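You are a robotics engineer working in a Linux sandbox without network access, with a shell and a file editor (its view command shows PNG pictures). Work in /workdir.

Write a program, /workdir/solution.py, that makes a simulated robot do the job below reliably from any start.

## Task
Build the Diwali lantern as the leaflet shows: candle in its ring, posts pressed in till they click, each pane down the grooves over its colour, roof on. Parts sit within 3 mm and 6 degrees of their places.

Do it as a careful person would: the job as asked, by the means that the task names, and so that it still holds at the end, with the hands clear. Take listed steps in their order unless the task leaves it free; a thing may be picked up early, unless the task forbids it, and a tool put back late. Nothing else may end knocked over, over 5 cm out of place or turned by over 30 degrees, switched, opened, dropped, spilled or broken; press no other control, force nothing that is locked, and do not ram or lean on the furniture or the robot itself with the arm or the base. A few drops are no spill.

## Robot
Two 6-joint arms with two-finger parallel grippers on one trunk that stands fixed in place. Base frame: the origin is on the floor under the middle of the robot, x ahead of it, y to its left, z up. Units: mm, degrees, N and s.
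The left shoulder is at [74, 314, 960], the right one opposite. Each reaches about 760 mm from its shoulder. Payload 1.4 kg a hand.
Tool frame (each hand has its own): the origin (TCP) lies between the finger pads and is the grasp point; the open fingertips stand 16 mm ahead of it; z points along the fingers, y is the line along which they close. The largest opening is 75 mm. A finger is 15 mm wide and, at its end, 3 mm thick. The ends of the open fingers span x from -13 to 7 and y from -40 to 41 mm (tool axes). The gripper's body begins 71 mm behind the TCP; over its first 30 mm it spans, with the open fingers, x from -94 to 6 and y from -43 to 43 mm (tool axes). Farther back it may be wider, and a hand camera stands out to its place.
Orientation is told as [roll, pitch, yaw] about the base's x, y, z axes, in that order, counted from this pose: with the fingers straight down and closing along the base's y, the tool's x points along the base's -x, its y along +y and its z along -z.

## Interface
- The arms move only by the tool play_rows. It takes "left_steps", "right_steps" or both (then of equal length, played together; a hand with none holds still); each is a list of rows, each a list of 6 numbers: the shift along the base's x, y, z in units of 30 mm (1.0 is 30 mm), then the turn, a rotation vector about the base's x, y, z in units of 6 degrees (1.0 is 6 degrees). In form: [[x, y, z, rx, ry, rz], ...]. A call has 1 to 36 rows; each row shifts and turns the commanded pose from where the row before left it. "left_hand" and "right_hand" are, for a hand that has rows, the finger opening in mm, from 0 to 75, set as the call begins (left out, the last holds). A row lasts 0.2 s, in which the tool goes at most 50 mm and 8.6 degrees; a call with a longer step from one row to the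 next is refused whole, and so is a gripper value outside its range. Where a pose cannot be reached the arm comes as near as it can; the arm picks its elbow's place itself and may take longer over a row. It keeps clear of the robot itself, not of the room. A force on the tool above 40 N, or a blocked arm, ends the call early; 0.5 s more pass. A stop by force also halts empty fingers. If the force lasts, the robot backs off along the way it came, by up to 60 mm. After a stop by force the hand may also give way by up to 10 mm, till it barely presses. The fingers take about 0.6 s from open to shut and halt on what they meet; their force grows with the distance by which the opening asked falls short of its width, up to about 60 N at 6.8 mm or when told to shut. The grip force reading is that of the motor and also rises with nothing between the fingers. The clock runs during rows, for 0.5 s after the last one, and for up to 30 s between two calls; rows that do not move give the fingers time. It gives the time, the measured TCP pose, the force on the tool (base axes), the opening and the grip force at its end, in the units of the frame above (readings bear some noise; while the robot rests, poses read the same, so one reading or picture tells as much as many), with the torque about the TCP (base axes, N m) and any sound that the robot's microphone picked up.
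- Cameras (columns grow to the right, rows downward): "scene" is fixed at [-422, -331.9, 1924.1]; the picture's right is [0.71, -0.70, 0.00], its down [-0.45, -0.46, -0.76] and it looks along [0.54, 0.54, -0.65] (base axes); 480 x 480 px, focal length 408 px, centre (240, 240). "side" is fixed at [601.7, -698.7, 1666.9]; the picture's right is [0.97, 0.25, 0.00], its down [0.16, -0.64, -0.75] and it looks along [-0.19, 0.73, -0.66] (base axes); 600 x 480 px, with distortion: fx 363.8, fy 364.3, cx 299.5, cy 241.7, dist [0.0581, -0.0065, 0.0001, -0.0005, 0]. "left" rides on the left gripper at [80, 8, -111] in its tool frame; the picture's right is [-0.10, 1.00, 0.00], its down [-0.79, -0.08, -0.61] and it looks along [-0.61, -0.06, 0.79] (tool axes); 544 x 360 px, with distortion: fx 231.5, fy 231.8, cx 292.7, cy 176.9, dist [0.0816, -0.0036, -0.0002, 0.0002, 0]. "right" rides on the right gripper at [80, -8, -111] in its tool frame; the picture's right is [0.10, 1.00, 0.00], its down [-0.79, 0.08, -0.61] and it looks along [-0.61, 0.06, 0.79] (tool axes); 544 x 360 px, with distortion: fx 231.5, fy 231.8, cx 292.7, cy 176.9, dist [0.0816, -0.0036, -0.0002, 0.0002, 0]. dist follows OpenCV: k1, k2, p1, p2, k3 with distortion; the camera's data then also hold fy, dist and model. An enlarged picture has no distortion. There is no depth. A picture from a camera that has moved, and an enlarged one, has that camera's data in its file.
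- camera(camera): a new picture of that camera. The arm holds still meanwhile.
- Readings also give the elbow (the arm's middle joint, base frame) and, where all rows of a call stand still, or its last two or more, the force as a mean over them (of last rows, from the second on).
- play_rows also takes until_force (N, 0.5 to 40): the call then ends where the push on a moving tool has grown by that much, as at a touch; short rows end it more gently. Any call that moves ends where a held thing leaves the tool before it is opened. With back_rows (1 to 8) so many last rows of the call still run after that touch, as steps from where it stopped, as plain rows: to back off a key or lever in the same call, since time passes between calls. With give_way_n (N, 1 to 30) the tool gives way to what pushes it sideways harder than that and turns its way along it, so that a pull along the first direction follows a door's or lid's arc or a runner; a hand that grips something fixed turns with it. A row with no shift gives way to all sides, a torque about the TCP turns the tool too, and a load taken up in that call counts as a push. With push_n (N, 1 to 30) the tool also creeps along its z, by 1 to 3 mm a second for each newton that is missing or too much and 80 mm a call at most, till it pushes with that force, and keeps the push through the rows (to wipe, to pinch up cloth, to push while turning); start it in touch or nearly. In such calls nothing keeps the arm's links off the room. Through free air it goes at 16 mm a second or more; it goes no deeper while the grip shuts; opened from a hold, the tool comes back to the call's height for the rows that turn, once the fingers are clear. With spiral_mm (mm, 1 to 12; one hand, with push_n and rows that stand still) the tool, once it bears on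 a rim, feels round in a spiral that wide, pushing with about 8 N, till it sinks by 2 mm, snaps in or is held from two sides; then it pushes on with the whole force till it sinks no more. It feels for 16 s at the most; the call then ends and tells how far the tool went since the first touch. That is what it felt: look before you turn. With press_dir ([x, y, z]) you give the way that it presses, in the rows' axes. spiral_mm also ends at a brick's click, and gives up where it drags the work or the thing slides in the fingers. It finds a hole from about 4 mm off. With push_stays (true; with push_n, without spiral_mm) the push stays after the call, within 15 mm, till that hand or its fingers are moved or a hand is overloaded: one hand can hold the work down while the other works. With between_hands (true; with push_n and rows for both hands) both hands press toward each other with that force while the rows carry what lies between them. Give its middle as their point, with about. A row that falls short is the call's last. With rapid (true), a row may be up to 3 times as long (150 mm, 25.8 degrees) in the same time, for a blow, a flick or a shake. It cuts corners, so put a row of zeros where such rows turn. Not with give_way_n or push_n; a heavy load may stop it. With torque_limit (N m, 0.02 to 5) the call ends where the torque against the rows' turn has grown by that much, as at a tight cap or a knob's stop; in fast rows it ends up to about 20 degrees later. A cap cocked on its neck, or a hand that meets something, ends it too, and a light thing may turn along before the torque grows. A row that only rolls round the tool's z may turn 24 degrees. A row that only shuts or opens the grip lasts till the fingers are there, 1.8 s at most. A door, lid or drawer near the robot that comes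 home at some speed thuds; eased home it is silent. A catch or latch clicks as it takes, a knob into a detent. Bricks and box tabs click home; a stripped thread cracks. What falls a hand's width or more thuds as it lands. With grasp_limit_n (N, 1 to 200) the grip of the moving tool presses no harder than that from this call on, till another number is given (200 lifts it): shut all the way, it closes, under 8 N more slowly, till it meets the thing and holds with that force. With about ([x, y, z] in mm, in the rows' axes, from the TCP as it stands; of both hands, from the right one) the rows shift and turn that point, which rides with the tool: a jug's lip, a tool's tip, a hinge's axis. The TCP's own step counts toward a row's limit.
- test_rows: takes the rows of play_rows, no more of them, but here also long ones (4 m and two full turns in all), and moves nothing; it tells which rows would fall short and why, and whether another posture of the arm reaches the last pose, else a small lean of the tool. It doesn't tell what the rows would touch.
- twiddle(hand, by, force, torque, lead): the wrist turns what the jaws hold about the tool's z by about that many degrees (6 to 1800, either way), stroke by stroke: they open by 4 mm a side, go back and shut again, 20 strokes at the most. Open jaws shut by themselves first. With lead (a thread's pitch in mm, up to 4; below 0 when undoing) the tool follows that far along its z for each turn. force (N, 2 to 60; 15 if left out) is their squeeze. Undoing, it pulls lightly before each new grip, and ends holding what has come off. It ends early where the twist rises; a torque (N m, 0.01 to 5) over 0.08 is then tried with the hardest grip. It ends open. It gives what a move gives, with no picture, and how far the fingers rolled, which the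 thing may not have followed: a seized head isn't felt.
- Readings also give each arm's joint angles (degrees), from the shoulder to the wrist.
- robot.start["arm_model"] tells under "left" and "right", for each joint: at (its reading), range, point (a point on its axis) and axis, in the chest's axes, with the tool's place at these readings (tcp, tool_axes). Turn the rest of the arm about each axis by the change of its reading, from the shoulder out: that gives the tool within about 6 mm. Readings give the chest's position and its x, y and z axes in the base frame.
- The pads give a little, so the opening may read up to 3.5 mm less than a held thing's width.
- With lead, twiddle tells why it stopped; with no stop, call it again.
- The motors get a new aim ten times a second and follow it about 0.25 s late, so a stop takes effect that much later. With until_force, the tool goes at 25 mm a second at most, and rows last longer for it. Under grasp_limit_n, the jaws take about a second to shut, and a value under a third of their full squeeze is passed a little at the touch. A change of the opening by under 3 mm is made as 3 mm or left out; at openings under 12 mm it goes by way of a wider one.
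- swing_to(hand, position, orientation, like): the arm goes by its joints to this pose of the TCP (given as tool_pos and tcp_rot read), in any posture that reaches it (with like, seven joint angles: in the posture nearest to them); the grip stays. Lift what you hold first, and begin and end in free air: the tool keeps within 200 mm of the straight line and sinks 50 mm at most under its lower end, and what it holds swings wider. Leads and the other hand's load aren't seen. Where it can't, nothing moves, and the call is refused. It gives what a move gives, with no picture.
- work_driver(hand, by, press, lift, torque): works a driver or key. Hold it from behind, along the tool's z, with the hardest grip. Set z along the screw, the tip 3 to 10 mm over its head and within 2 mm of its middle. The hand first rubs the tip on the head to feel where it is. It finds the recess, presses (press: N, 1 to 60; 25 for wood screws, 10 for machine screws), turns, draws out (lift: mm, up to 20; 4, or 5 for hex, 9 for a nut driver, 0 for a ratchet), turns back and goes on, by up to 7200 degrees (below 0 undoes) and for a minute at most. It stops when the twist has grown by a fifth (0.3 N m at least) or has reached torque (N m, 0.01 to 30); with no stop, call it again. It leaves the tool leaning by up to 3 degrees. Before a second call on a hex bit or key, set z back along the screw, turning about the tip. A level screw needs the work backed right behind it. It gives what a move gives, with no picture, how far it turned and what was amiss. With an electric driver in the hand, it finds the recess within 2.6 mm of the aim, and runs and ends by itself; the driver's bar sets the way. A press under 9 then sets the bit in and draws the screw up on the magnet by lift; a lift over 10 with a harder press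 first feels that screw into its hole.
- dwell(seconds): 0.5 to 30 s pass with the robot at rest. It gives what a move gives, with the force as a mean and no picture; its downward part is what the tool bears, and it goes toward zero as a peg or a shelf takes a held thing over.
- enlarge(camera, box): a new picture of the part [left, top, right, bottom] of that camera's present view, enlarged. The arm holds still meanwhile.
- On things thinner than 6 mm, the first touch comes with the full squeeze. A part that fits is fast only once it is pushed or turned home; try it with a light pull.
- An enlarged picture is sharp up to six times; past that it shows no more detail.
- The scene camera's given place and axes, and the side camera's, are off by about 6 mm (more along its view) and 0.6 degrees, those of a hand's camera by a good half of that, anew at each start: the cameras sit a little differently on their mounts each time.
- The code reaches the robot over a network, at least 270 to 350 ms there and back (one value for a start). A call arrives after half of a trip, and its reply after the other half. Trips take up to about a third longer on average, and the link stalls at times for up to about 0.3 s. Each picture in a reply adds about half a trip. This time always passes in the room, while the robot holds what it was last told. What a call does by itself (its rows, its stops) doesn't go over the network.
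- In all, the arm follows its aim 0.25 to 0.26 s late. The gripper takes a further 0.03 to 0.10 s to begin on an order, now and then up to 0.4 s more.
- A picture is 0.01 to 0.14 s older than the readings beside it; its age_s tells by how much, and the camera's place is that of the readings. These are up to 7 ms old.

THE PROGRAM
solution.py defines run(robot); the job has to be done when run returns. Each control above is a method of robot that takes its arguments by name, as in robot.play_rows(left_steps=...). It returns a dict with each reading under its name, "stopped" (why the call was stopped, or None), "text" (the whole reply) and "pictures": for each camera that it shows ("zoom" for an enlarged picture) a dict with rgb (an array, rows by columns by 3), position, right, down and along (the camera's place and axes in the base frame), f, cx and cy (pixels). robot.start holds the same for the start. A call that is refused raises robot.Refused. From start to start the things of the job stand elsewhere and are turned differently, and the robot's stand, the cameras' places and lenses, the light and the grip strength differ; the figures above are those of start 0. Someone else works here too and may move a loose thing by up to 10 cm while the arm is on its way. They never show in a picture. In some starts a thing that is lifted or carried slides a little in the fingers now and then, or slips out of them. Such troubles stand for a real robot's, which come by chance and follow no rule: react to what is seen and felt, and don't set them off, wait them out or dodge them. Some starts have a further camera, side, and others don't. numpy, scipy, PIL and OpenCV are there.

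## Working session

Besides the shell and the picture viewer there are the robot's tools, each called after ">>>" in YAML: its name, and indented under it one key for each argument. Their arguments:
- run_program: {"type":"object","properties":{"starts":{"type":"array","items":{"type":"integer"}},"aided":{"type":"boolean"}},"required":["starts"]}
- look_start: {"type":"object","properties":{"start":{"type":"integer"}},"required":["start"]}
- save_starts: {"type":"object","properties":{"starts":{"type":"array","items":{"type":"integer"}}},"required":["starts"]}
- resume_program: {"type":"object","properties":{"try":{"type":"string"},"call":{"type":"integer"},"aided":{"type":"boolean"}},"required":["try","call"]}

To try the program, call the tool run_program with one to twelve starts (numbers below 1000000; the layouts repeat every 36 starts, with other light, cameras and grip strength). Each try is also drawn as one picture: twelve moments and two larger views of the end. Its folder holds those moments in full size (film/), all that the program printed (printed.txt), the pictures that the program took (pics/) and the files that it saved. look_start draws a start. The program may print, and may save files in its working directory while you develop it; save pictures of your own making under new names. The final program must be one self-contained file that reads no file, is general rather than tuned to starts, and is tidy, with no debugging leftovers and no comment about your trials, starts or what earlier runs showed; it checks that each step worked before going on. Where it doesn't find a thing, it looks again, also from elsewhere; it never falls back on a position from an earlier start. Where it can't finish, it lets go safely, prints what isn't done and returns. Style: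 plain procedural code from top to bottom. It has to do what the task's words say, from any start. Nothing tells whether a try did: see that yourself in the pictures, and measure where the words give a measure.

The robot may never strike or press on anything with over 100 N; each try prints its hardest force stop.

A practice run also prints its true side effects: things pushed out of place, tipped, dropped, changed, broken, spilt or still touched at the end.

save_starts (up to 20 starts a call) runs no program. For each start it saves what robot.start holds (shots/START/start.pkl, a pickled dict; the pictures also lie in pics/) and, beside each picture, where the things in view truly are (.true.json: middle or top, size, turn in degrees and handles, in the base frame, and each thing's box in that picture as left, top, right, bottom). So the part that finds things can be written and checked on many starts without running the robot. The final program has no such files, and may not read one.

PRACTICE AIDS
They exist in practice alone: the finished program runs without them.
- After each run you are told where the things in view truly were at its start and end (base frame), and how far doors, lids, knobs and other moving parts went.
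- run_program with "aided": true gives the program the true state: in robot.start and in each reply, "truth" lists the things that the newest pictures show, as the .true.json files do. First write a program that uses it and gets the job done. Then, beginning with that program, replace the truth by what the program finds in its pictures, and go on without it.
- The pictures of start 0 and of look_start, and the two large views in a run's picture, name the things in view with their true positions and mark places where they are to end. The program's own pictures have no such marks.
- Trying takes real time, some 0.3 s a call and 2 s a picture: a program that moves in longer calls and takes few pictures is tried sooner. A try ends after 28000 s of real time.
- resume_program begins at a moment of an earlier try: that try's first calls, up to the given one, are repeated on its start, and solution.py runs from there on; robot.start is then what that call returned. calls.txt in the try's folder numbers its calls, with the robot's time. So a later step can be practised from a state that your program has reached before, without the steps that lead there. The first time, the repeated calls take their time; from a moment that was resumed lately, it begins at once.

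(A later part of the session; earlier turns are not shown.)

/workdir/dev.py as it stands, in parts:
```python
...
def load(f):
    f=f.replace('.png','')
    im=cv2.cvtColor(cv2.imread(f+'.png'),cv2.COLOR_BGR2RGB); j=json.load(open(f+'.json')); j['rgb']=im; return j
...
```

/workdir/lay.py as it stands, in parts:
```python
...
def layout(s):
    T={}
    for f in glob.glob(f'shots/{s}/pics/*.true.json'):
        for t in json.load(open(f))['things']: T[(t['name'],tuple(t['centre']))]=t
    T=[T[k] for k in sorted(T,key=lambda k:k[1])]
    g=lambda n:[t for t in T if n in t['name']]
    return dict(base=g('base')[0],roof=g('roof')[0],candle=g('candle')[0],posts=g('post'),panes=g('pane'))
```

```bash
cd /workdir && cat src/a_geom.py src/b_arm.py
```

```text
"""Builds the Diwali lantern: candle, six posts, six panes, roof.

Lengths are in mm and angles in degrees. A pose is a 4 x 4 matrix. Parts are measured by
fitting their edges to the hand cameras' pictures, always beside the place they go to.
"""
import itertools

import cv2
import numpy as np
from scipy.optimize import least_squares
from scipy.spatial import ConvexHull
from scipy.spatial.transform import Rotation

inv = np.linalg.inv
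norm = np.linalg.norm


# ---------------------------------------------------------------- poses

def shift(x, y, z):
    T = np.eye(4)
    T[:3, 3] = x, y, z
    return T


def turn(axis, angle):
    i, j = {"x": (1, 2), "y": (2, 0), "z": (0, 1)}[axis]
    T = np.eye(4)
    T[i, i] = T[j, j] = np.cos(np.radians(angle))
    T[j, i] = np.sin(np.radians(angle))
    T[i, j] = -T[j, i]
    return T


def pose_of(x):
    """Pose(s) from [shift, rotation vector]."""
    x = np.asarray(x, float)
    T = np.zeros(x.shape[:-1] + (4, 4))
    T[..., :3, :3] = Rotation.from_rotvec(x[..., 3:], degrees=True).as_matrix()
    T[..., :3, 3] = x[..., :3]
    T[..., 3, 3] = 1
    return T


def difference(A, B):
    """The shift and the turn, in base axes, that take pose A to pose B."""
    spin = Rotation.from_matrix(B[:3, :3] @ A[:3, :3].T).as_rotvec(degrees=True)
    return np.r_[B[:3, 3] - A[:3, 3], spin]


def apply(T, points):
    return np.asarray(points, float) @ T[:3, :3].T + T[:3, 3]


def yaw_of(T):
    return np.degrees(np.arctan2(T[1, 0], T[0, 0]))


def lean_of(T):
    return np.degrees(np.arccos(np.clip(T[2, 2], -1, 1)))


def standing(x, y, z, yaw=0):
    return shift(x, y, z) @ turn("z", yaw)


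def wrap(angle, period=360):
    return (angle + period / 2) % period - period / 2


# ---------------------------------------------------------------- arms

HANDS = {"left": 1, "right": -1}
DOWN = np.diag([-1.0, 1, -1, 1])
STIFFNESS = np.array([1.3, 1.3, 1.3, 0.24, 0.2, 0.2])       # N m per degree
FRICTION = np.array([0.2, 0.55, 0.35, 0.25, 0.25, 0.25])    # degrees by which a moving joint trails
RUN_UP = np.array([1.1, 1.8, 1.6, 1.4, 1.4, 1.4])           # degrees that surely take up friction and play
ARMS = {}


def forward(hand, q):
    return (shift(60, 300 * HANDS[hand], 960) @ turn("z", q[0]) @ shift(20, 0, 0) @ turn("y", q[1])
            @ shift(0, 0, 264) @ turn("y", q[2]) @ shift(245, 0, 60) @ turn("y", q[3]) @ shift(74, 0, 0)
            @ turn("z", q[4]) @ turn("x", q[5]) @ shift(166.3, 0, -44) @ turn("y", 90))


def inverse(hand, T):
    """Heading, shoulder, elbow, wrist pitch, yaw and roll; out of reach, the arm comes out stretched."""
    wrist = apply(T, [-44, 0, -166.3]) - [60, 300 * HANDS[hand], 960]
    heading = np.degrees(np.arctan2(wrist[1], wrist[0]))
    M = turn("z", -heading) @ T @ turn("y", -90)
    pitch, yaw = np.degrees([np.arctan2(-M[2, 0], M[0, 0]), np.arcsin(np.clip(M[1, 0], -1, 1))])
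    N = turn("z", -yaw) @ turn("y", -pitch) @ M
    x = np.hypot(wrist[0], wrist[1]) - 20 - 74 * np.cos(np.radians(pitch))
    z = wrist[2] + 74 * np.sin(np.radians(pitch))
    span = np.hypot(x, z)
    shoulder = np.arctan2(x, z) - np.arccos(np.clip((264 ** 2 + span ** 2 - 245 ** 2 - 60 ** 2) / (528 * span), -1, 1))
    forearm = np.degrees(np.arctan2(264 * np.cos(shoulder) - z, x - 264 * np.sin(shoulder)) + np.arctan2(60, 245))
    shoulder = np.degrees(shoulder)
    return np.array([heading, shoulder, forearm - shoulder, pitch - forearm, yaw, np.degrees(np.arctan2(N[2, 1], N[1, 1]))])


def joints_for(hand, T):
    return inverse(hand, T) - ARMS[hand]["offset"]


def margin(hand, T):
    """How many degrees the joints keep from the ends of their usable ranges at this pose."""
    q = joints_for(hand, T)
    return min((inverse(hand, T)[2] + 62) / 2, (q[2] + 62) / 2, 50 - q[2], q[1] + 40, *([84, 80, 110] - abs(q[3:])))


def tool(hand):
    return forward(hand, ARMS[hand]["q"] + ARMS[hand]["offset"])


def pointing(heading, tilt):
    """Fingers down, turned to a heading and tilted out along it."""
    return turn("z", heading) @ turn("y", -tilt) @ DOWN


def bearing(hand, point):
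    return np.degrees(np.arctan2(point[1] - 300 * HANDS[hand], point[0] - 60))


def pose_in(reply, hand):
    T = shift(*reply[hand + "_tool_pos"])
    T[:3, :3] = Rotation.from_euler("xyz", reply[hand + "_tcp_rot"], degrees=True).as_matrix()
    return T @ DOWN


def take_readings(reply):
    for hand, arm in ARMS.items():
        arm["q"] = inverse(hand, pose_in(reply, hand))
        arm["width"] = reply[hand + "_grip_width"]


def wake(robot):
    for hand, side in HANDS.items():
        mount = shift(80.5, 7.9 * side, -110.6) @ turn("z", 90 + 5.6 * side) @ turn("x", -37.74)
        ARMS[hand] = {"command": pose_in(robot.start, hand), "offset": np.zeros(6), "bias": np.zeros(6),
                      "sense": np.zeros(6), "mount": mount, "load": None}
    take_readings(robot.start)


def play(robot, hand, commands, stride=35, **options):
    """Sends the arm through these commanded poses. Returns the last reply, with all that was heard."""
    arm = ARMS[hand]
    rows, poses, heard = [], [arm["command"]], ""
    for T in commands:
        start, move = poses[-1], difference(poses[-1], T)
        count = int(np.ceil(max(norm(move[:3]) / stride, norm(move[3:]) / 7, 1e-3)))
        for k in range(1, count + 1):
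            rows.append((move / count / [30, 30, 30, 6, 6, 6]).tolist())
            poses.append(shift(*start[:3, 3]) @ pose_of(move * k / count) @ shift(*-start[:3, 3]) @ start)
    for k in range(0, len(rows), 36):
        reply = robot.play_rows(**{hand + "_steps": rows[k:k + 36]}, **options)
        take_readings(reply)
        arm["command"] = pose_in(reply, hand) if reply["stopped"] else poses[min(k + 36, len(rows))]
        heard += "".join(line for line in reply["text"].splitlines() if line.startswith("heard"))
        dbg("play", hand, reply)  #DBG
        if reply["stopped"]:
            break
    return dict(reply, heard=heard)


def glide(robot, hand, path, stride=35, push=0, **options):
    """Follows a path of joint angles, leading each joint by its friction; push is a downward force."""
    arm = ARMS[hand]
    last, commands = arm["q"], []
    for q in path:
        arm["sense"] = np.where(abs(q - last) > 0.15, np.sign(q - last), arm["sense"])
        last = np.where(abs(q - last) > 0.15, q, last)
        lead = arm["bias"] + arm["sense"] * FRICTION
        if push:
            rise = [forward(hand, q + d)[2, 3] - forward(hand, q)[2, 3] for d in 0.01 * np.eye(6)]
            lead = lead - push * np.degrees(rise) / 10 / STIFFNESS
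        commands.append(forward(hand, q + lead))
    return play(robot, hand, commands, stride, **options)


def straight(hand, A, B, stride):
    """Joint angles along the straight way from pose A to pose B."""
    move = difference(A, B)
    count = int(np.ceil(max(norm(move[:3]) / stride, norm(move[3:]) / 6, 1e-3)))
    at, back = shift(*A[:3, 3]), shift(*-A[:3, 3])
    return [joints_for(hand, at @ pose_of(move * k / count) @ back @ A) for k in range(1, count + 1)]


def move(robot, hand, poses, stride=32, **options):
    """Straight moves through these poses, with a short halt at each corner."""
    path, last = [], tool(hand)
    for T in poses:
        path += path[-1:] + straight(hand, last, T, stride)
        last = T
    return glide(robot, hand, path, 45, **options)


def land(robot, hand, T, drop=12, free=True, **options):
    """Comes straight down on T by drop, after a run-up that moves each joint the same way every time.

    In free air, what the arm misses by teaches it how far to lead its joints."""
    arm = ARMS[hand]
    goal = joints_for(hand, T)
    fall = goal - joints_for(hand, shift(0, 0, drop) @ T)
    still = abs(fall) < np.minimum(1.0, 12 / drop)
    fall[still] = 0
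    top = goal - fall * (1 + 10 / drop) - still * RUN_UP
    count = int(np.ceil(drop / 7))
    path = [top, top, (top + goal - fall) / 2] + [goal - fall * (1 - k / count) for k in range(count + 1)] + [goal]
    reply = glide(robot, hand, path, 25, **options)
    if free and not reply["stopped"]:
        arm["bias"] += np.clip(0.5 * (goal - arm["q"]), -0.5, 0.5)
    return reply


def set_fingers(robot, hand, opening, **options):
    return play(robot, hand, [ARMS[hand]["command"]] * 5, **{hand + "_hand": opening}, **options)
```

```bash
cd /workdir && cat src/c_vision.py src/d_models.py src/e_find.py src/z_dbg.py
```

```text
# ---------------------------------------------------------------- edge models

def make_model(solids=(), prints=(), spacing=2.0):
    """Edge samples of convex solids (corner lists) and of flat printed outlines (corners, normal)."""
    edges, hulls = [], []
    for corners in solids:
        hull = ConvexHull(corners)
        hulls.append(np.unique(hull.equations.round(4), axis=0))
        for face, (ends, others) in enumerate(zip(hull.simplices, hull.neighbors)):
            for k, other in enumerate(others):
                n1, n2 = hull.equations[face, :3], hull.equations[other, :3]
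                if other > face and n1 @ n2 < 0.9995:
                    edges.append((hull.points[ends[k - 1]], hull.points[ends[k - 2]], n1, n2, n1 @ n2 < 0.93))
    for corners, normal in prints:
        edges += [(a, b, normal, normal, True) for a, b in zip(corners, np.roll(corners, 1, 0))]
    rows = []
    for a, b, n1, n2, crisp in edges:
        length = norm(b - a)
        count = int(np.ceil(length / spacing / max(1, (length / 12) ** 0.5)))
        if length > 1.2:
            rows += [np.r_[a + (b - a) * (k + 0.5) / count, (b - a) / length, n1, n2, crisp] for k in range(count)]
    corners = np.vstack(list(solids) + [c for c, _ in prints])
    middle = (corners.min(0) + corners.max(0)) / 2
    return {"samples": np.array(rows), "hulls": hulls, "middle": middle, "reach": norm(corners - middle, axis=1).max()}


def hidden(model, T, eye, points):
    """Which points the model, at pose T, hides from the eye."""
    back = inv(T)
    eye, points = apply(back, eye), apply(back, points)
    rays = eye - points
    rays /= norm(rays, axis=1)[:, None]
    covered = np.zeros(len(points), bool)
    near = np.flatnonzero(norm(np.cross(model["middle"] - points, rays), axis=1) < model["reach"])
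    for planes in model["hulls"]:
        height = points[near] @ planes[:, :3].T + planes[:, 3] + 0.03
        rate = rays[near] @ planes[:, :3].T + 1e-9
        enter = np.where(rate < 0, -height / rate, 0).max(1)
        leave = np.where(rate > 0, -height / rate, 1e9).min(1)
        covered[near] |= leave > np.maximum(enter, 0) + 0.1
    return covered


def project(view, points):
    c = (points - view["pose"][:3, 3]) @ view["pose"][:3, :3]
    return c[..., :2] / np.maximum(c[..., 2:], 1) * view["f"] + view["centre"]


def in_picture(view, uv, margin=3):
    return ((uv > margin) & (uv < np.array(view["rgb"].shape[1::-1]) - 1 - margin)).all(-1)


def visible(view, model, T, others):
    """The model's edge samples that this view can show: points and directions in the model's frame."""
    s = model["samples"]
    eye = view["pose"][:3, 3]
    rays = apply(inv(T), eye) - s[:, :3]
    rays /= norm(rays, axis=1)[:, None]
    f1, f2 = (rays * s[:, 6:9]).sum(1), (rays * s[:, 9:12]).sum(1)
    drawn = np.where(s[:, 12] > 0, np.maximum(f1, f2) > 0.08, f1 * f2 < 0)
    s = s[drawn & in_picture(view, project(view, apply(T, s[:, :3])))]
    for blocker, pose in [(model, T)] + list(others) + [(m, view["pose"] @ P) for m, P in view["hand"]]:
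        s = s[~hidden(blocker, pose, eye, apply(T, s[:, :3]))]
    return s[:, :3], s[:, 3:6]


def outline(view, T, points, directions):
    """Pixels and pixel normals of edge samples."""
    uv = project(view, apply(T, points))
    along = project(view, apply(T, points + 0.1 * directions)) - uv
    along /= norm(along, axis=1)[:, None] + 1e-9
    return uv, np.c_[-along[:, 1], along[:, 0]]


def sample(image, uv):
    flat = uv.reshape(len(uv), -1, 2).astype(np.float32)
    values = cv2.remap(image, flat, None, cv2.INTER_LINEAR, borderMode=cv2.BORDER_CONSTANT)
    return values.reshape(uv.shape[:-1] + image.shape[2:])


def add_edges(view):
    """Stores the picture's colour gradients and its edge directions (doubled angle, 0 to 1 long)."""
    logs = np.log(view["rgb"].astype(np.float32) + 20)
    opponent = logs @ np.float32([[0.33, 0.8, 0.4], [0.33, -0.8, 0.4], [0.33, 0, -0.8]])
    opponent = cv2.GaussianBlur(opponent, (0, 0), 0.9)
    gx, gy = cv2.Sobel(opponent, -1, 1, 0) / 8, cv2.Sobel(opponent, -1, 0, 1) / 8
    xx, yy, xy = (gx * gx).sum(2), (gy * gy).sum(2), (gx * gy).sum(2)
    power = xx + yy
    view["floor"] = max(3 * np.sqrt(np.percentile(power, 25)), 0.008)
    view["tensor"] = np.dstack([xx, xy, yy])
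    scale = cv2.dilate(power, np.ones((5, 5))) + view["floor"] ** 2 * 2
    view["field"] = np.dstack([xx - yy, 2 * xy]) / scale[..., None]


def search(views, seen, T, frame, spans, step):
    """The pose on a grid round T (spans along and about the frame's axes) that meets the most edges."""
    points = np.vstack([p for p, _ in seen])
    local = apply(inv(frame) @ T, points)
    levers = [np.sqrt((np.delete(local, k, 1) ** 2).sum(1).mean()) for k in range(3)]
    steps = np.r_[step, step, step, np.degrees(step / np.array(levers))]
    axes = [np.linspace(-s, s, 2 * int(np.ceil(s / d)) + 1) for s, d in zip(spans, steps)]
    grid = np.array(list(itertools.product(*axes)))
    poses = frame @ pose_of(grid) @ inv(frame) @ T
    score, count = np.zeros(len(grid)), 0
    for view, (points, directions) in zip(views, seen):
        if len(points) < 8:
            continue
        chosen = np.random.default_rng(0).permutation(len(points))[:250]
        points, normals = points[chosen], outline(view, T, points[chosen], directions[chosen])[1]
        doubled = np.c_[normals[:, 0] ** 2 - normals[:, 1] ** 2, 2 * normals[:, 0] * normals[:, 1]]
        pixels = view["f"] / norm(apply(T, points.mean(0)) - view["pose"][:3, 3])
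        field = cv2.GaussianBlur(view["field"], (0, 0), max(0.5, 0.4 * step * pixels))
        relative = (inv(view["pose"]) @ poses)[:, :3].astype(np.float32)
        points = np.c_[points, np.ones(len(points))].T.astype(np.float32)
        for k in range(0, len(grid), 4000):
            c = relative[k:k + 4000] @ points
            uv = np.moveaxis(c[:, :2] / np.maximum(c[:, 2:], 1), 1, 2) * view["f"] + np.float32(view["centre"])
            score[k:k + 4000] += np.einsum("gnk,nk->g", sample(field, uv), doubled)
        count += points.shape[1]
    score *= 1 - 0.1 * ((grid / (np.array(spans) + 1e-9)) ** 2).mean(1)
    return poses[score.argmax()]


def nearest_edges(view, uv, normals, radius):
    """For each sample, how far along its normal the likeliest edge lies, and how clear it is."""
    offsets = np.arange(-np.ceil(radius) - 1, np.ceil(radius) + 1.1, 0.5)
    spots = uv[:, None] + offsets[:, None] * normals[:, None]
    along = np.c_[normals[:, 1], -normals[:, 0]][:, None]
    tensor = sum(sample(view["tensor"], spots + k * along) for k in (-1.2, 0, 1.2)) / 3
    nx, ny = normals[:, :1], normals[:, 1:]
    across = tensor[..., 0] * nx * nx + 2 * tensor[..., 1] * nx * ny + tensor[..., 2] * ny * ny
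    slope = np.sqrt(np.maximum(across, 0))
    aligned = across > 0.75 * (tensor[..., 0] + tensor[..., 2])
    peak = (slope[:, 1:-1] >= slope[:, :-2]) & (slope[:, 1:-1] > slope[:, 2:]) & aligned[:, 1:-1]
    clear = peak * np.clip(slope[:, 1:-1] / view["floor"] - 0.7, 0, None)
    clear /= clear + 1.5
    best = (clear * np.exp(-(offsets[1:-1] / radius) ** 2)).argmax(1)
    rows = np.arange(len(uv))
    a, b, c = slope[rows, best], slope[rows, best + 1], slope[rows, best + 2]
    return offsets[best + 1] + 0.25 * np.clip((c - a) / (2 * b - a - c + 1e-9), -1, 1), clear[rows, best]


def fit(views, model, T, trust, spans=None, step=1.0, frame=None, others=()):
    """Fits the model to the views from pose T; trust and spans refer to the frame's six axes.

    Returns the pose, the share of its edges that the pictures show, and the pose's covariance."""
    frame = T if frame is None else frame
    seen = [visible(view, model, T, others) for view in views]
    if sum(len(p) for p, _ in seen) < 16:
        return T, 0.0, np.diag(np.square(trust))
    start = T
    if spans is not None:
        T = search(views, seen, T, frame, spans, step)
    stiffness = np.diag(1 / np.square(trust))
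    for stage, radius in enumerate((1.5 * step, step, 0.7 * step, 0.5, 0.4, 0.4)):
        if stage in (0, 3):
            seen = [visible(view, model, T, others) for view in views]
        here = T @ inv(start) @ frame
        slopes, gaps, weights, scales = [], [], [], []
        for view, (points, directions) in zip(views, seen):
            if len(points) < 4:
                continue
            uv, normals = outline(view, T, points, directions)
            pixels = view["f"] / norm(apply(T, points.mean(0)) - view["pose"][:3, 3])
            gap, clear = nearest_edges(view, uv, normals, max(radius * pixels, 1.5))
            nudged = here @ pose_of(0.01 * np.eye(6)) @ inv(here) @ T
            slopes.append(np.array([((project(view, apply(N, points)) - uv) * normals).sum(1) / 0.01 for N in nudged]).T)
            gaps.append(gap)
            weights.append(clear)
            scales.append(np.full(len(gap), max(0.45 * radius * pixels, 0.6)))
        if not gaps:
            return start, 0.0, inv(stiffness)
        J, gap, weight, scale = map(np.concatenate, (slopes, gaps, weights, scales))
        drift = difference(np.eye(4), inv(frame) @ here)
        x = np.zeros(6)
        for _ in range(6):
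            w = 0.25 * weight / (1 + ((gap - J @ x) / scale) ** 2) ** 2 / scale ** 2
            information = J.T @ (J * w[:, None]) + stiffness
            x = np.linalg.solve(information, J.T @ (w * gap) - stiffness @ drift)
        T = here @ pose_of(x) @ inv(here) @ T
    share = ((abs(gap - J @ x) < 1.6 * scale) & (weight > 0.2)).mean()
    return T, share, inv(information)


# ---------------------------------------------------------------- the kit

def ring(radius, z, count, start=0.0):
    a = np.radians(start + np.arange(count) * 360 / count)
    return np.c_[radius * np.cos(a), radius * np.sin(a), np.full(count, z)]


def around(points):
    """Six copies, 60 degrees apart."""
    return [apply(turn("z", 60 * k), points) for k in range(6)]


def mirrored(points):
    return np.array([(x, s * y, z) for x, y, z in points for s in (1, -1)], float)


def base_model():
    """Origin in the middle of the top face; side k faces 60 k degrees."""
    marks = [np.array([(a, -19.65, 0), (b, -19.65, 0), (b, 19.65, 0), (a, 19.65, 0)]) for a, b in ((39.55, 56.39), (61.99, 72.01))]
    return make_model([np.vstack([ring(85.5, 0, 6, 30), ring(85.5, -14, 6, 30)])],
                      [(m, (0, 0, 1)) for mark in marks for m in around(mark)], 1.6)


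def post_model(ridge=10.4, lip=9.84, groove=1.8, floor=5.7, flare=5.0, tip=9.8, tip_half=1.85, length=112.0):
    """Origin where the peg meets the body; grooves face 0, 60, ... degrees."""
    walls = [apply(turn("z", -30), (r, groove, 0))[:2] for r in (floor, lip)]
    section = [(ridge, 0)] + [tuple(p) for p in walls]
    rib = mirrored([(x, y, z) for x, y in section for z in (0, length - flare)]
                   + [(tip, tip_half, length), (floor / 0.866 - 0.3, 0.3, length)])
    core = np.vstack([ring(floor / 0.866, z, 6, 30) for z in (0, length)])
    peg = np.vstack([ring(5.6, 0, 6), ring(5.6, -8.5, 6), ring(4.2, -10, 6)])
    return make_model([core, peg] + around(apply(turn("z", 30), rib)))


def pane_model(half=28.3, across=19.3, up=19.8, apart=33.0):
    """Origin in the middle of the lower edge; the faces look along x."""
    sheet = mirrored([(x, y, z) for x in (-1.5, 1.5) for y, z in ((half - 3, 0), (half, 3), (half, 105), (half - 3, 108))])
    petal = np.array([(0, 0.2, 0), (0, 0.58, 0.16), (0, 1, 0), (0, 0.58, -0.16)])
    return make_model([sheet], [(apply(turn("x", 45 * k), petal) * (0, size * across, size * up) + (1.5 * face, 0, z), (face, 0, 0))
                                for size, z in ((0.5, 54 - apart), (1, 54), (0.5, 54 + apart)) for k in range(8) for face in (1, -1)], 4)


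def roof_model(corner=86.5, skirt=12.0, peak=47.0, flat=12.0):
    """Origin in the middle of the lower rim; sides face as the base's do."""
    cover = np.vstack([ring(corner, 0, 6, 30), ring(corner, skirt, 6, 30), ring(flat, peak, 6, 30)])
    knob = np.vstack([ring(10.5, 53, 16), ring(10.5, 66, 16), ring(3, 74, 16)])
    return make_model([cover, knob])


def candle_model(radius=19.0, height=42.0):
    """Origin in the middle of the foot."""
    return make_model([np.vstack([ring(radius, 0, 32), ring(radius, height, 32)])])


BASE, POST, PANE, ROOF, CANDLE = base_model(), post_model(), pane_model(), roof_model(), candle_model()
FINGER = make_model([np.array([(x, y, 16) for x in (-4, 3) for y in (0, 2.5)] + [(x, y, -57) for x in (-58, 11) for y in (0, 24)], float)])
PALM = make_model([mirrored([(x, 50, z) for x in (-94, 14) for z in (-60, -170)])])
FLIP = np.diag([1.0, -1, 1, 1])


def gripper(hand):
    """The hand's solids, with their poses in the tool frame."""
    half = shift(0, ARMS[hand]["width"] / 2, 0)
    return [(FINGER, half), (FINGER, FLIP @ half), (PALM, np.eye(4))]


def look(robot, hand, points=None, pad=8):
    """An undistorted picture from the hand's camera, zoomed in on these points if any are given."""
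    arm = ARMS[hand]
    pose = tool(hand) @ arm["mount"]
    box = np.array([0, 0, 544, 360.0])
    if points is not None:
        c = apply(inv(pose), points)
        ray = c[:, :2] / np.maximum(c[:, 2:], 20)
        uv = np.clip(ray * (1 + 0.08 * (ray ** 2).sum(1)[:, None]) * 231.5 + (292.7, 176.9), 0, box[2:])
        half = box[2:] / 2 * np.clip(((np.ptp(uv, axis=0) + 2 * pad) / box[2:]).max(), 1 / 6, 1)
        middle = np.clip((uv.min(0) + uv.max(0)) / 2, half, box[2:] - half)
        box = np.r_[middle - half, middle + half]
    picture = robot.enlarge(camera=hand, box=box.round().astype(int).tolist())["pictures"]["zoom"]
    view = {"rgb": np.asarray(picture["rgb"], np.uint8), "pose": pose, "f": picture["f"], "q": arm["q"].copy(),
            "centre": np.array([picture["cx"], picture["cy"]]),
            "hand": [(model, inv(arm["mount"]) @ T) for model, T in gripper(hand)]}
    add_edges(view)
    dbg("look", hand, view)  #DBG
    return view


def viewpoint(hand, target, heading, tilt, distance, roll=0):
    """The tool pose from which the camera sees the target at this distance, clear of the fingers."""
    T = turn("z", heading) @ turn("x", roll) @ pointing(0, tilt)
    return shift(*(target - apply(T @ ARMS[hand]["mount"], np.array([0, -0.37, 0.93]) * distance))) @ T


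# ---------------------------------------------------------------- finding things by colour

HUES = {"pink": (322, 20), "green": (148, 32), "yellow": (48, 13)}


def ramp(value, low, high):
    return np.clip((value - low) / (high - low), 0, 1)


def colour_maps(view):
    """How much each pixel looks like each colour of the kit; the grey fingers give the white balance."""
    if "maps" in view:
        return view["maps"]
    hsv = cv2.cvtColor(cv2.GaussianBlur(view["rgb"] / view["white"], (0, 0), 0.8).astype(np.float32), cv2.COLOR_RGB2HSV)
    hue, strength, value = hsv[..., 0], hsv[..., 1], hsv[..., 2] / np.percentile(hsv[..., 2], 85)

    def like(middle, width, weakest):
        return ramp(abs(wrap(hue - middle)), width + 5, width - 3) * ramp(strength, weakest - 0.08, weakest + 0.04) * ramp(value, 0.1, 0.2)

    maps = {name: like(*HUES[name], 0.5 if name == "yellow" else 0.35) for name in HUES}
    maps["vivid"] = np.max(list(maps.values()), 0)
    maps["dark"] = ramp(value, 0.72, 0.55) * ramp(strength, 0.45, 0.3)
    maps["red"], maps["gold"], maps["flame"] = like(358, 12, 0.35), like(36, 18, 0.62), like(36, 11, 0.42) * ramp(value, 0.6, 0.8)
    maps["pale"] = ramp(value, 0.55, 0.75) * ramp(strength, 0.3, 0.18)
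    maps["bright"] = ramp(value / cv2.medianBlur(hsv[..., 2] / np.percentile(hsv[..., 2], 85), 5), 1.0, 1.1)
    maps["open"] = np.ones(hue.shape, np.float32)
    for model, T in view["hand"]:
        corners = apply(view["pose"] @ T, model["samples"][:, :3])
        corners = corners[apply(inv(view["pose"]), corners)[:, 2] > 15]
        cv2.fillConvexPoly(maps["open"], cv2.convexHull(project(view, corners).astype(np.int32)), 0)
    view["maps"] = {name: (image * maps["open"]).astype(np.float32) for name, image in maps.items()}
    return view["maps"]


def scan(views, pattern, z, yaws=(0,), step=4.0, apart=30, most=8):
    """The likeliest places for a thing standing at height z, as (score, pose), the best first.

    The pattern lists (colour, wanted or not, points in the thing's frame)."""
    x, y = np.meshgrid(np.arange(170, 720, step), np.arange(-640, 640, step), indexing="ij")
    spots = np.c_[x.ravel(), y.ravel(), np.full(x.size, z)]
    best, best_yaw = np.zeros(len(spots)), np.zeros(len(spots))
    for yaw in yaws:
        logs, weights = np.zeros(len(spots)), np.zeros(len(spots))
        for view in views:
            maps = colour_maps(view)
            first = apply(turn("z", yaw), pattern[0][2])
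            tried = np.flatnonzero(in_picture(view, project(view, spots + first.mean(0))))
            score, weight = np.ones(len(tried)), np.ones(len(tried))
            for colour, wanted, points in pattern:
                live = np.flatnonzero((score > 0.05) & (weight > 0))
                for part in np.array_split(live, len(live) // 20000 + 1) if len(live) else ():
                    uv = project(view, spots[tried[part], None] + apply(turn("z", yaw), points))
                    free = sample(maps["open"], uv).mean(1)
                    share = sample(maps[colour], uv).mean(1) / (free + 1e-6)
                    score[part] *= share if wanted else 1 - 0.7 * share
                    weight[part] = np.minimum(weight[part], ramp(free, 0.55, 0.9))
            logs[tried] += weight * np.sqrt(score)
            weights[tried] += weight
        total = (logs / np.maximum(weights, 1)) ** 2
        best_yaw[total > best] = yaw
        best = np.maximum(best, total)
    best = cv2.GaussianBlur(best.reshape(x.shape), (0, 0), 0.7).ravel()
    found = []
    while len(found) < most and best.max() > 0.1:
        k = best.argmax()
        found.append((best[k], standing(*spots[k], best_yaw[k])))
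        best[norm(spots - spots[k], axis=1) < apart] = 0
    return found


def column(heights, y=0):
    return np.array([(0, y, z) for z in heights], float)


BASE_LOOKS = [("vivid", True, np.vstack(around([(48, -13, 0), (48, 13, 0), (67, -13, 0), (67, 13, 0)]))),
              ("dark", True, np.vstack([ring(r, 0, 6, 30) for r in (30, 52, 78)] + [ring(32, 0, 6)]))]
POST_LOOKS = [("gold", True, column(range(25, 110, 12))), ("gold", True, ring(3, 110, 4)), ("gold", False, ring(19, 112, 10))]
ROOF_LOOKS = [("red", True, np.vstack([ring(76, 16, 6, 30), ring(64, 17, 6), ring(40, 32, 6)])), ("red", False, ring(88, 6, 6))]
CANDLE_LOOKS = [("flame", True, column((48, 51, 54))), ("pale", True, ring(16, 42, 12)), ("flame", False, ring(14, 50, 8)),
                ("red", False, ring(30, 30, 12))]


def pane_looks(colour):
    return [(colour, True, mirrored([(0, 21, z) for z in (75, 88, 101)])), (colour, False, mirrored([(0, 36, z) for z in (75, 88, 101)])),
            (colour, False, mirrored([(0, 15, 119)]))]


def white_of(view):
    """The colour of the fingers in a wide picture, scaled to a mean of one."""
    pad = [(x, 0, z) for z in range(-45, -10, 2) for x in range(-20, 0, 2)]
    colour = np.vstack([sample(view["rgb"], project(view, apply(view["pose"] @ T, pad))) for _, T in view["hand"][:2]]).mean(0)
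    return colour / colour.mean()


def ray_frame(view, point):
    """A frame at the point whose z runs toward the camera."""
    z = view["pose"][:3, 3] - point
    z /= norm(z)
    y = np.cross(z, view["pose"][:3, 0])
    y /= norm(y)
    T = shift(*point)
    T[:3, :3] = np.c_[np.cross(y, z), y, z]
    return T


def find_base(view, heights):
    """The base in one picture, with no idea where it is; None if it is not there."""
    places = [p for z in heights for p in scan([view], BASE_LOOKS, z, range(0, 60, 10), 5.0, most=1)]
    for _, T in sorted(places, key=lambda p: -p[0])[:3]:
        T = fit([view], BASE, T, [15, 15, 30, 4, 4, 6], [6, 6, 24, 0, 0, 6], 2.0, ray_frame(view, T[:3, 3]))[0]
        T, share, _ = fit([view], BASE, T, [15, 15, 15, 4, 4, 4], None, 1.5)
        if share > 0.45 and lean_of(T) < 12:
            return T
    return None




LOG = []
def dbg(kind, *a):
    if kind == 'play':
        h, r = a; LOG.append(dict(kind=kind, h=h, cmd=ARMS[h]['command'].copy(), tool=tool(h), r={k: v for k, v in r.items() if k != 'pictures'}))
    elif kind == 'look':
        h, v = a; v['id'] = sum(l['kind'] == 'look' for l in LOG)
        LOG.append(dict(kind=kind, h=h, width=ARMS[h]['width'], mount=ARMS[h]['mount'].copy(), **{k: np.copy(v[k]) for k in ('pose', 'f', 'q', 'centre', 'id')}))
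    else:
        LOG.append(dict(kind=kind, a=a))
```

```bash
cd /workdir && cat devlib.py p1.py t20.py t21.py t8.py
```

```text
import sys,json,pickle,glob,os
def src(*names): return ''.join(open('/workdir/src/'+n).read() for n in names)
def view_from(f):
    f=f.replace('.png',''); j=json.load(open(f+'.json')); rgb=cv2.cvtColor(cv2.imread(f+'.png'),cv2.COLOR_BGR2RGB)
    if 'dist' in j:
        K=np.array([[j['f'],0,j['cx']],[0,j['fy'],j['cy']],[0,0,1]]); K2=K.copy(); K2[1,1]=K[0,0]; rgb=cv2.undistort(rgb,K,np.array(j['dist']),None,K2)
    T=np.eye(4); u,_,v=np.linalg.svd(np.array([j['right'],j['down'],j['along']]).T); T[:3,:3]=u@v; T[:3,3]=j['position']
    V=dict(rgb=rgb,pose=T,f=j['f'],centre=np.array([j['cx'],j['cy']]),hand=[]); add_edges(V); return V
def draw(view,items,s=2,others=()):
    im=cv2.resize(view['rgb'],None,fx=s,fy=s,interpolation=cv2.INTER_CUBIC)
    for m,T,*col in items:
        p,d=visible(view,m,T,others)
        if not len(p): continue
        uv,n=outline(view,T,p,d); g,c=nearest_edges(view,uv,n,1.5)
        for q,nn,gg,cc in zip(uv,n,g,c):
            t=np.array([nn[1],-nn[0]])*1.5/s; a,b=[tuple((((q+k*t)+.5)*s*16-8).astype(int).tolist()) for k in(-1,1)]
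            cv2.line(im,a,b,col[0] if col else ((0,255,255) if abs(gg)<1 and cc>.2 else (0,0,255)),1,cv2.LINE_AA,4)
    return im
def save(f,im): cv2.imwrite(f,cv2.cvtColor(np.clip(im,0,255).astype(np.uint8),cv2.COLOR_RGB2BGR))
def tile(ims,cols,f='/workdir/v/a.png'):
    h=max(i.shape[0] for i in ims); w=max(i.shape[1] for i in ims); W=np.zeros((h*((len(ims)+cols-1)//cols),w*cols,3),np.uint8)
    for k,i in enumerate(ims): W[k//cols*h:k//cols*h+i.shape[0],k%cols*w:k%cols*w+i.shape[1]]=i
    save(f,W)
def load_run(d):
    L=pickle.load(open(d+'/log.pkl','rb')); fs=sorted(glob.glob(d+'/pics/*_zoom.png'),key=lambda f:int(os.path.basename(f).split('_')[0])); V=[]; tag=None; truth=None
    for l in L:
        if l['kind']=='tag': tag=l['a'][0]
        if l['kind']=='truth': truth=l['a'][0]
        if l['kind']=='look': V.append(dict(l,tag=tag,file=fs[len(V)],f=float(l['f'])))
    return L,V,truth
def ready(v):
    if 'rgb' not in v:
        v['rgb']=cv2.cvtColor(cv2.imread(v['file']),cv2.COLOR_BGR2RGB); half=shift(0,v['width']/2,0)
        v['hand']=[(m,inv(v['mount'])@T) for m,T in [(FINGER,half),(FINGER,FLIP@half),(PALM,np.eye(4))]]; add_edges(v)
    return v
def things(t,n): return sorted([x for x in t if n in x['name']],key=lambda t:t['centre'])
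def things(r,n): return sorted([t for t in r['truth'] if n in t['name']],key=lambda t:t['centre'])
def run(robot):
  import pickle
  try:
    wake(robot); st=robot.start; dbg('truth',st['truth'])
    b=np.array(things(st,'base')[0]['centre'][:2]+[767.])
    for h,s in HANDS.items():
        for x,y,psi,th in ((290,360,0,0),(370,250,0,5),(290,130,-15,0)):
            move(robot,h,[shift(x,y*s,1005)@pointing(psi*s,th)]); dbg('tag','survey'); look(robot,h)
        dbg('tag','finger'); look(robot,h,apply(tool(h),[(0,50,20),(0,-50,20),(0,0,-15)]))
        C=[viewpoint(h,b,bearing(h,b)+d,th,dist,roll) for d in(-35,0,35) for th in(5,20,35) for dist in (300,360) for roll in(-12,12)]
        C=[T for T in C if margin(h,T)>2 and T[2,3]>945 and T[0,3]>230]; Q=np.array([inverse(h,T) for T in C]); pick=[int(np.argmax(norm(Q-Q.mean(0),axis=1)))]
        while len(pick)<5: pick.append(int(np.argmax(np.min([norm(Q-Q[k],axis=1) for k in pick],0))))
        for k in sorted(pick,key=lambda k:Q[k,5]):
            move(robot,h,[C[k]]); dbg('tag','calib'); look(robot,h,b+ring(90,0,8))
        if h=='left':
            c=np.array(things(st,'candle')[0]['centre'][:2]+[753.]); a=bearing(h,c)
            for T in (viewpoint(h,c,a+15,20,300),shift(*c)@shift(0,0,100)@pointing(a+15,10)):
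                move(robot,h,[shift(0,0,960-T[2,3])@T,T]); dbg('tag','candle'); look(robot,h,np.vstack([c+ring(30,0,6),c+ring(30,62,6)]))
            move(robot,h,[shift(0,0,110)@T])
            p=np.array(things(st,'post')[1]['centre'][:2]+[767.]); T=shift(*p)@shift(0,0,145)@pointing(-30,20)
            move(robot,h,[shift(0,0,40)@T,T]); dbg('tag','post'); look(robot,h,np.vstack([p+ring(15,10,6),p+ring(15,112,6)])); dbg('tag','posttop'); look(robot,h,p+ring(15,108,6))
        else:
            c=np.array(things(st,'roof')[0]['centre'][:2]+[753.]); a=bearing(h,c)
            for T in (viewpoint(h,c,a,20,330),viewpoint(h,c,a-40,35,330)):
                move(robot,h,[T]); dbg('tag','roof'); look(robot,h,np.vstack([c+ring(90,0,8),c+ring(10,74,6)]))
            p=np.array(things(st,'pane')[0]['centre'][:2]+[753.]); T=shift(*p)@shift(0,0,145)@pointing(0,20)
            move(robot,h,[shift(0,0,40)@T,T]); dbg('tag','pane'); look(robot,h,p+mirrored([(0,35,0),(0,35,110)]))
        move(robot,h,[shift(0,0,1000-tool(h)[2,3])@tool(h),shift(260,400*s,1000)@pointing(0,0)])
  finally:
    pickle.dump(LOG,open('log.pkl','wb'))
exec(open('devlib.py').read()); exec(src('a_geom.py','b_arm.py','c_vision.py','d_models.py','e_find.py'))
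import time
np.set_printoptions(precision=2,suppress=True,linewidth=220)
out={}; ims=[]
for d in sorted(glob.glob('runs/011*')):
    L,V,t=load_run(d); b=things(t,'base')[0]; B=standing(*b['centre'][:2],767,b['yaw'])
    for h in HANDS:
        W=[ready(v) for v in V if v['h']==h]; white=white_of(W[0]); o=[]; t0=time.time()
        for v in W:
            v['white']=white
            if v['tag']=='calib' or v is W[2]:
                T=find_base(v,[767] if v['tag']=='calib' else range(700,850,35))
                if T is None: o.append('none'); ims.append(v['rgb']); continue
                T=T@turn('z',60*round((b['yaw']-yaw_of(T))/60)); v['T'],s,v['cov']=fit([v],BASE,T,[15,15,15,4,4,4]); o.append('%.2f/%.0f'%(s,norm(T[:3,3]-B[:3,3])))
                if d[-2:]=='t0' and v['id']in(4,20): ims.append(draw(v,[(BASE,v['T'])],1.5))
        print(d[9:],h,o,round(time.time()-t0,1))
    out[d]=[{k:x for k,x in v.items() if k not in('rgb','tensor','field','hand','maps')} for v in V]
pickle.dump(out,open('v/cal2.pkl','wb')); tile(ims,2)
exec(open('devlib.py').read()); exec(src('a_geom.py','b_arm.py','c_vision.py','d_models.py','e_find.py'))
out=pickle.load(open('v/cal2.pkl','rb')); ims=[]
for d,V in out.items():
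    L,V2,t=load_run(d); b=things(t,'base')[0]; B=standing(*b['centre'][:2],767,b['yaw'])
    for v in V:
        if v['tag']=='calib' and 'T' not in v and len(ims)<14: ims.append(draw(ready(v),[(BASE,B,(255,255,255))],.75))
v=ready(out['runs/011_start0'][4]); tile(ims,4,'v/b.png'); save('v/c.png',draw(v,[(BASE,v['T'])],2))
a,b=cv2.imread('v/b.png'),cv2.imread('v/c.png'); W=np.zeros((a.shape[0]+b.shape[0],a.shape[1],3),np.uint8); W[:a.shape[0]]=a; W[a.shape[0]:,:b.shape[1]]=b; cv2.imwrite('v/a.png',W)
import pickle,numpy as np
from kin import *
from scipy.optimize import least_squares
np.set_printoptions(suppress=True,linewidth=200,precision=2)
out=pickle.load(open('v/cal.pkl','rb'))
def frames(h,q):
    R=rz(q[0]); p=np.array([60.,300*SIDE[h],960]); J=[(p,R[:,2])]; p=p+R@[20,0,0]; J.append((p,R[:,1]))
    R=R@ry(q[1]); p=p+R@[0,0,264]; J.append((p,R[:,1]))
    R=R@ry(q[2]); p=p+R@[245,0,60]; J.append((p,R[:,1]))
    R=R@ry(q[3]); p=p+R@[74,0,0]; J.append((p,R[:,2]))
    R=R@rz(q[4]); J.append((p,R[:,0])); R=R@rx(q[5]); return J,p,R
def torque(h,q):
    J,p,R=frames(h,q)
    ms=[(1.5,(J[1][0]+J[2][0])/2,2),(1.,(J[2][0]+J[3][0])/2,3),(.45,J[4][0],4),(.4,p+R@[30,0,0],5),(.7,p+R@[90,0,-8],6)]
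    return np.array([sum(m*9.81e-3*np.cross(c-J[j][0],[0,0,-1])@J[j][1] for m,c,k in ms if j<k) for j in range(6)])
for s,DD in out.items():
  for h in SIDE:
    D=[d for d in DD if d['h']==h]
    for d in D:
        p,R=fk(h,d['q']); d['m']=(R.T@(d['Cr']-p),R.T@d['Rr']); d['t']=torque(h,d['q'])
    mp=np.mean([d['m'][0] for d in D],0); mR=Rot.from_matrix([d['m'][1] for d in D]).mean().as_matrix()
    def res(x,mode,raw=False):
        o=[]
        for d in D:
            q=d['q']+x[:6]
            if mode>=1: q=q+x[16:22]*d['t']
            if mode>=2: q=q+x[22:28]*np.sign(d['qc']-d['q'])
            p,R=fk(h,q); C=p+R@(mp+x[6:9]); Rc=R@Rot.from_rotvec(x[9:12],degrees=True).as_matrix()@mR
            M=rz(x[15]); Ct=M@(d['C']-d['b'])+d['b']+x[12:15]; Rt=M@d['R']
            # error at the TCP
            E=Rt@Rc.T
            o.append(np.r_[Ct+E@(p-C)-p,Rot.from_matrix(E).as_rotvec(degrees=True)*3])
        if raw: return np.array(o)
        return np.r_[np.ravel(o),x[:6]/8,x[6:9]/6,x[9:12]/.6,x[12:14]/.5,x[14]/10,x[15]/.4,x[16:]/2]
    print(s,h,len(D),'raw',res(np.zeros(28),0,1).mean(0)/[1,1,1,3,3,3],res(np.zeros(28),0,1).std(0)/[1,1,1,3,3,3])
    for mode in range(3):
        r=least_squares(res,np.zeros(28),args=(mode,),loss='soft_l1'); x=r.x
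        if mode: print('   ',res(x,mode,1).std(0)/[1,1,1,3,3,3],'dq',x[:6],'m',x[6:9],x[9:12],'b',x[12:16],'k',x[16:22],x[22:] if mode==2 else '')
        else: print('   ',res(x,mode,1).std(0)/[1,1,1,3,3,3])
print(mp,mR.round(4).tolist())
```

View /workdir/start0/pics/000_side.png

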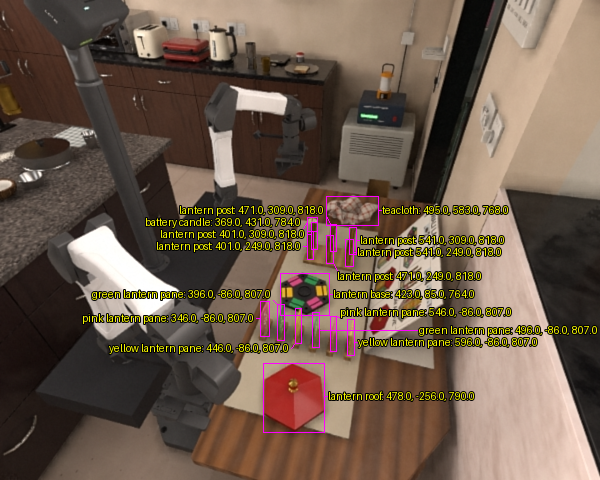

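```bash
cd /workdir && cat lay.py && python3 lay.py | head -50; python3 - <<'E'
import json
print(json.dumps(json.load(open('/workdir/shots/0/pics/000_side.true.json')))[:3500])
E
```

```text
import json,glob,numpy as np
def layout(s):
    T={}
    for f in glob.glob(f'shots/{s}/pics/*.true.json'):
        for t in json.load(open(f))['things']: T[(t['name'],tuple(t['centre']))]=t
    T=[T[k] for k in sorted(T,key=lambda k:k[1])]
    g=lambda n:[t for t in T if n in t['name']]
    return dict(base=g('base')[0],roof=g('roof')[0],candle=g('candle')[0],posts=g('post'),panes=g('pane'))
{"time_s": 0.0, "things": [{"name": "lantern base", "centre": [423.0, 85.0, 764.0], "size": [152.0, 171.0, 22.0], "yaw": -102.0, "tilt": 0, "foot_top_z": [753.0, 775.0], "box": [280, 273, 329, 315]}, {"name": "battery candle", "centre": [369.0, 431.0, 784.0], "size": [38.0, 38.0, 62.0], "yaw": 135.0, "tilt": 0, "foot_top_z": [753.0, 815.0], "box": [307, 217, 317, 231]}, {"name": "pink lantern pane", "centre": [346.0, -86.0, 807.0], "size": [57.0, 3.0, 108.0], "yaw": -90.0, "tilt": 0, "foot_top_z": [753.0, 861.0], "box": [260, 301, 269, 336]}, {"name": "yellow lantern pane", "centre": [446.0, -86.0, 807.0], "size": [57.0, 3.0, 108.0], "yaw": -90.0, "tilt": 0, "foot_top_z": [753.0, 861.0], "box": [295, 308, 301, 343]}, {"name": "green lantern pane", "centre": [496.0, -86.0, 807.0], "size": [57.0, 3.0, 108.0], "yaw": -90.0, "tilt": 0, "foot_top_z": [753.0, 861.0], "box": [312, 312, 319, 347]}, {"name": "pink lantern pane", "centre": [546.0, -86.0, 807.0], "size": [57.0, 3.0, 108.0], "yaw": -90.0, "tilt": 0, "foot_top_z": [753.0, 861.0], "box": [330, 316, 336, 351]}, {"name": "yellow lantern pane", "centre": [596.0, -86.0, 807.0], "size": [57.0, 3.0, 108.0], "yaw": -90.0, "tilt": 0, "foot_top_z":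 [753.0, 861.0], "box": [347, 319, 354, 355]}, {"name": "green lantern pane", "centre": [396.0, -86.0, 807.0], "size": [57.0, 3.0, 108.0], "yaw": -90.0, "tilt": 0, "foot_top_z": [753.0, 861.0], "box": [277, 304, 284, 340]}, {"name": "lantern roof", "centre": [478.0, -256.0, 790.0], "size": [150.0, 173.0, 74.0], "yaw": -103.0, "tilt": 0, "foot_top_z": [753.0, 827.0], "box": [263, 363, 324, 432]}, {"name": "lantern post", "centre": [401.0, 249.0, 818.0], "size": [21.0, 20.0, 122.0], "yaw": -90.0, "tilt": 0, "foot_top_z": [756.0, 879.0], "box": [307, 231, 313, 259]}, {"name": "lantern post", "centre": [471.0, 249.0, 818.0], "size": [21.0, 20.0, 122.0], "yaw": -90.0, "tilt": 0, "foot_top_z": [756.0, 879.0], "box": [326, 235, 333, 263]}, {"name": "lantern post", "centre": [541.0, 249.0, 818.0], "size": [21.0, 20.0, 122.0], "yaw": -90.0, "tilt": 0, "foot_top_z": [756.0, 879.0], "box": [345, 239, 353, 266]}, {"name": "lantern post", "centre": [401.0, 309.0, 818.0], "size": [21.0, 20.0, 122.0], "yaw": -90.0, "tilt": 0, "foot_top_z": [756.0, 879.0], "box": [311, 222, 317, 249]}, {"name": "lantern post", "centre": [471.0, 309.0, 818.0], "size": [21.0, 20.0, 122.0], "yaw": -90.0, "tilt": 0, "foot_top_z": [756.0, 879.0], "box": [330, 224, 336, 251]}, {"name": "lantern post", "centre": [541.0, 309.0, 818.0], "size": [21.0, 20.0, 122.0], "yaw": -90.0, "tilt": 0, "foot_top_z": [756.0, 879.0], "box": [349, 227, 356, 254]}, {"name": "teacloth", "centre": [495.0, 583.0, 768.0], "corners": [[613.0, 652.0, 763.0], [484.0, 686.0, 756.0], [402.0, 565.0, 774.0], [531.0, 512.0, 746.0]], "top_z": 822.0, "own_corners": [[462.0, 568.0, 745.0], [531.0, 512.0, 746.0], [575.0, 652.0, 746.0], [405.0, 635.0, 746.0]], "lies_open": 0.29, "box": [326, 196, 378, 225]}]}
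```

```bash
cd /workdir && python3 - <<'E'
from lay import *
for s in range(36):
    try:
        L=layout(s); p=np.array([t['centre'] for t in L['posts']]); x0=p[:,0].mean(); y0=p[:,1].mean()-200
        f=lambda t:'%4d %4d %4d'%(t['centre'][0]-x0,t['centre'][1]-y0,t['yaw'])
        print('%2d x0 %3d y0 %4d | base %s (abs %d %d)| roof %s | candle %s | %d %d'%(s,x0,y0,f(L['base']),*L['base']['centre'][:2],f(L['roof']),f(L['candle']),len(p),len(L['panes'])), ''.join(t['name'][0] for t in L['panes']))
    except Exception as e: print(s,e)
E
```

```text
 0 x0 471 y0   79 | base  -48    6 -102 (abs 423 85)| roof    7 -335 -103 | candle -102  352  135 | 6 6 pgygpy
 1 x0 471 y0   79 | base   23   69   93 (abs 494 148)| roof   30 -331   30 | candle  -78  321  145 | 6 6 pgygpy
 2 x0 421 y0  -71 | base   24   71  -85 (abs 445 0)| roof   37 -333   45 | candle  -64  309   45 | 6 6 pgygpy
 3 x0 367 y0   77 | base  -47   45   -1 (abs 320 122)| roof   11 -373 -104 | candle  -82  333  160 | 6 6 pgygpy
 4 x0 471 y0   29 | base   20  -19  180 (abs 491 10)| roof  -16 -318  -79 | candle  -84  362 -118 | 6 6 pgygpy
 5 x0 521 y0  -21 | base  -54   -8  -81 (abs 467 -29)| roof   33 -325  131 | candle -102  344  -56 | 6 6 pgygpy
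 6 x0 471 y0  -71 | base  -43    7  -63 (abs 428 -64)| roof    8 -305  -66 | candle -102  322   81 | 6 6 pgygpy
 7 x0 521 y0  -71 | base -104   28  124 (abs 417 -43)| roof  -13 -322  142 | candle  -48  297   66 | 6 6 pgygpy
 8 x0 519 y0   18 | base  -28   72  -94 (abs 491 90)| roof  -85 -347   70 | candle  -43  320 -105 | 6 6 pgygpy
 9 x0 469 y0  -76 | base    9   69   96 (abs 478 -7)| roof  -62 -367  111 | candle  -59  299  151 | 6 6 pgygpy
10 x0 521 y0   29 | base  -75   44    0 (abs 446 73)| roof   45 -323  -46 | candle  -97  337  -66 | 6 6 pgygpy
11 x0 467 y0   16 | base   44  -24   88 (abs 511 -8)| roof   28 -298   16 | candle -105  343 -112 | 6 6 pgygpy
12 x0 471 y0   29 | base   33    6  111 (abs 504 35)| roof -118 -299  115 | candle  -63  350  100 | 6 6 pgygpy
13 x0 521 y0 -121 | base  -52   37  -50 (abs 469 -84)| roof   55 -346  -95 | candle  -36  365  -42 | 6 6 pgygpy
14 x0 471 y0  -21 | base  -47   54  -76 (abs 424 33)| roof   39 -328  165 | candle  -69  306  -37 | 6 6 pgygpy
15 x0 521 y0 -121 | base  -33   26  131 (abs 488 -95)| roof  -36 -371   73 | candle  -32  339  178 | 6 6 pgygpy
16 x0 421 y0 -121 | base  -66   42  -47 (abs 355 -79)| roof  -13 -288  175 | candle  -67  292 -180 | 6 6 pgygpy
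17 x0 471 y0   29 | base    9   55   98 (abs 480 84)| roof  -12 -374  135 | candle  -51  353  165 | 6 6 pgygpy
18 x0 521 y0   29 | base  -67   58   89 (abs 454 87)| roof -118 -318 -171 | candle -110  353    5 | 6 6 pgygpy
19 x0 421 y0  -21 | base  -99    5   11 (abs 322 -16)| roof   13 -325  164 | candle  -70  331  -26 | 6 6 pgygpy
20 x0 521 y0  -21 | base  -89    4  -23 (abs 432 -17)| roof  -16 -360 -144 | candle  -98  339  -56 | 6 6 pgygpy
21 x0 371 y0   29 | base  -62   26   40 (abs 309 55)| roof  -75 -335  146 | candle  -52  342  -95 | 6 6 pgygpy
22 x0 521 y0   29 | base  -20   71  -96 (abs 501 100)| roof   -5 -326   89 | candle  -88  329 -121 | 6 6 pgygpy
23 x0 471 y0   29 | base  -72   40  161 (abs 399 69)| roof   30 -320 -164 | candle  -32  348  -48 | 6 6 pgygpy
24 x0 421 y0 -121 | base   22   67  -85 (abs 443 -54)| roof   81 -311   27 | candle  -73  313  177 | 6 6 pgygpy
25 x0 521 y0   79 | base    5   49  165 (abs 526 128)| roof  -52 -339 -153 | candle  -95  329    4 | 6 6 pgygpy
26 x0 471 y0  -21 | base   49    7 -172 (abs 520 -14)| roof   -3 -343  -18 | candle  -73  347   80 | 6 6 pgygpy
27 x0 371 y0 -121 | base  -62   46   17 (abs 309 -75)| roof -120 -353   54 | candle -100  310   -1 | 6 6 pgygpy
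28 x0 471 y0   29 | base  -55   49 -113 (abs 416 78)| roof   71 -318 -116 | candle  -96  299  -50 | 6 6 pgygpy
29 x0 371 y0   29 | base  -87   39  -56 (abs 284 68)| roof  -62 -359 -138 | candle -104  312  176 | 6 6 pgygpy
30 x0 521 y0 -121 | base  -40   43   82 (abs 481 -78)| roof   11 -336  -13 | candle  -71  343  178 | 6 6 pgygpy
31 x0 471 y0  -71 | base  -30    7 -153 (abs 441 -64)| roof  -99 -370   25 | candle  -85  337 -151 | 6 6 pgygpy
32 x0 421 y0  -21 | base  -98   45 -149 (abs 323 24)| roof  -27 -356 -103 | candle  -82  313  -52 | 6 6 pgygpy
33 x0 421 y0  -71 | base  -88   21 -125 (abs 333 -50)| roof -114 -342  -48 | candle  -64  292  -73 | 6 6 pgygpy
34 x0 421 y0   79 | base   36   53  102 (abs 457 132)| roof   25 -312   21 | candle  -51  310  135 | 6 6 pgygpy
35 x0 521 y0   29 | base  -71   -4 -106 (abs 450 25)| roof  -83 -294  171 | candle  -79  302 -132 | 6 6 pgygpy
```

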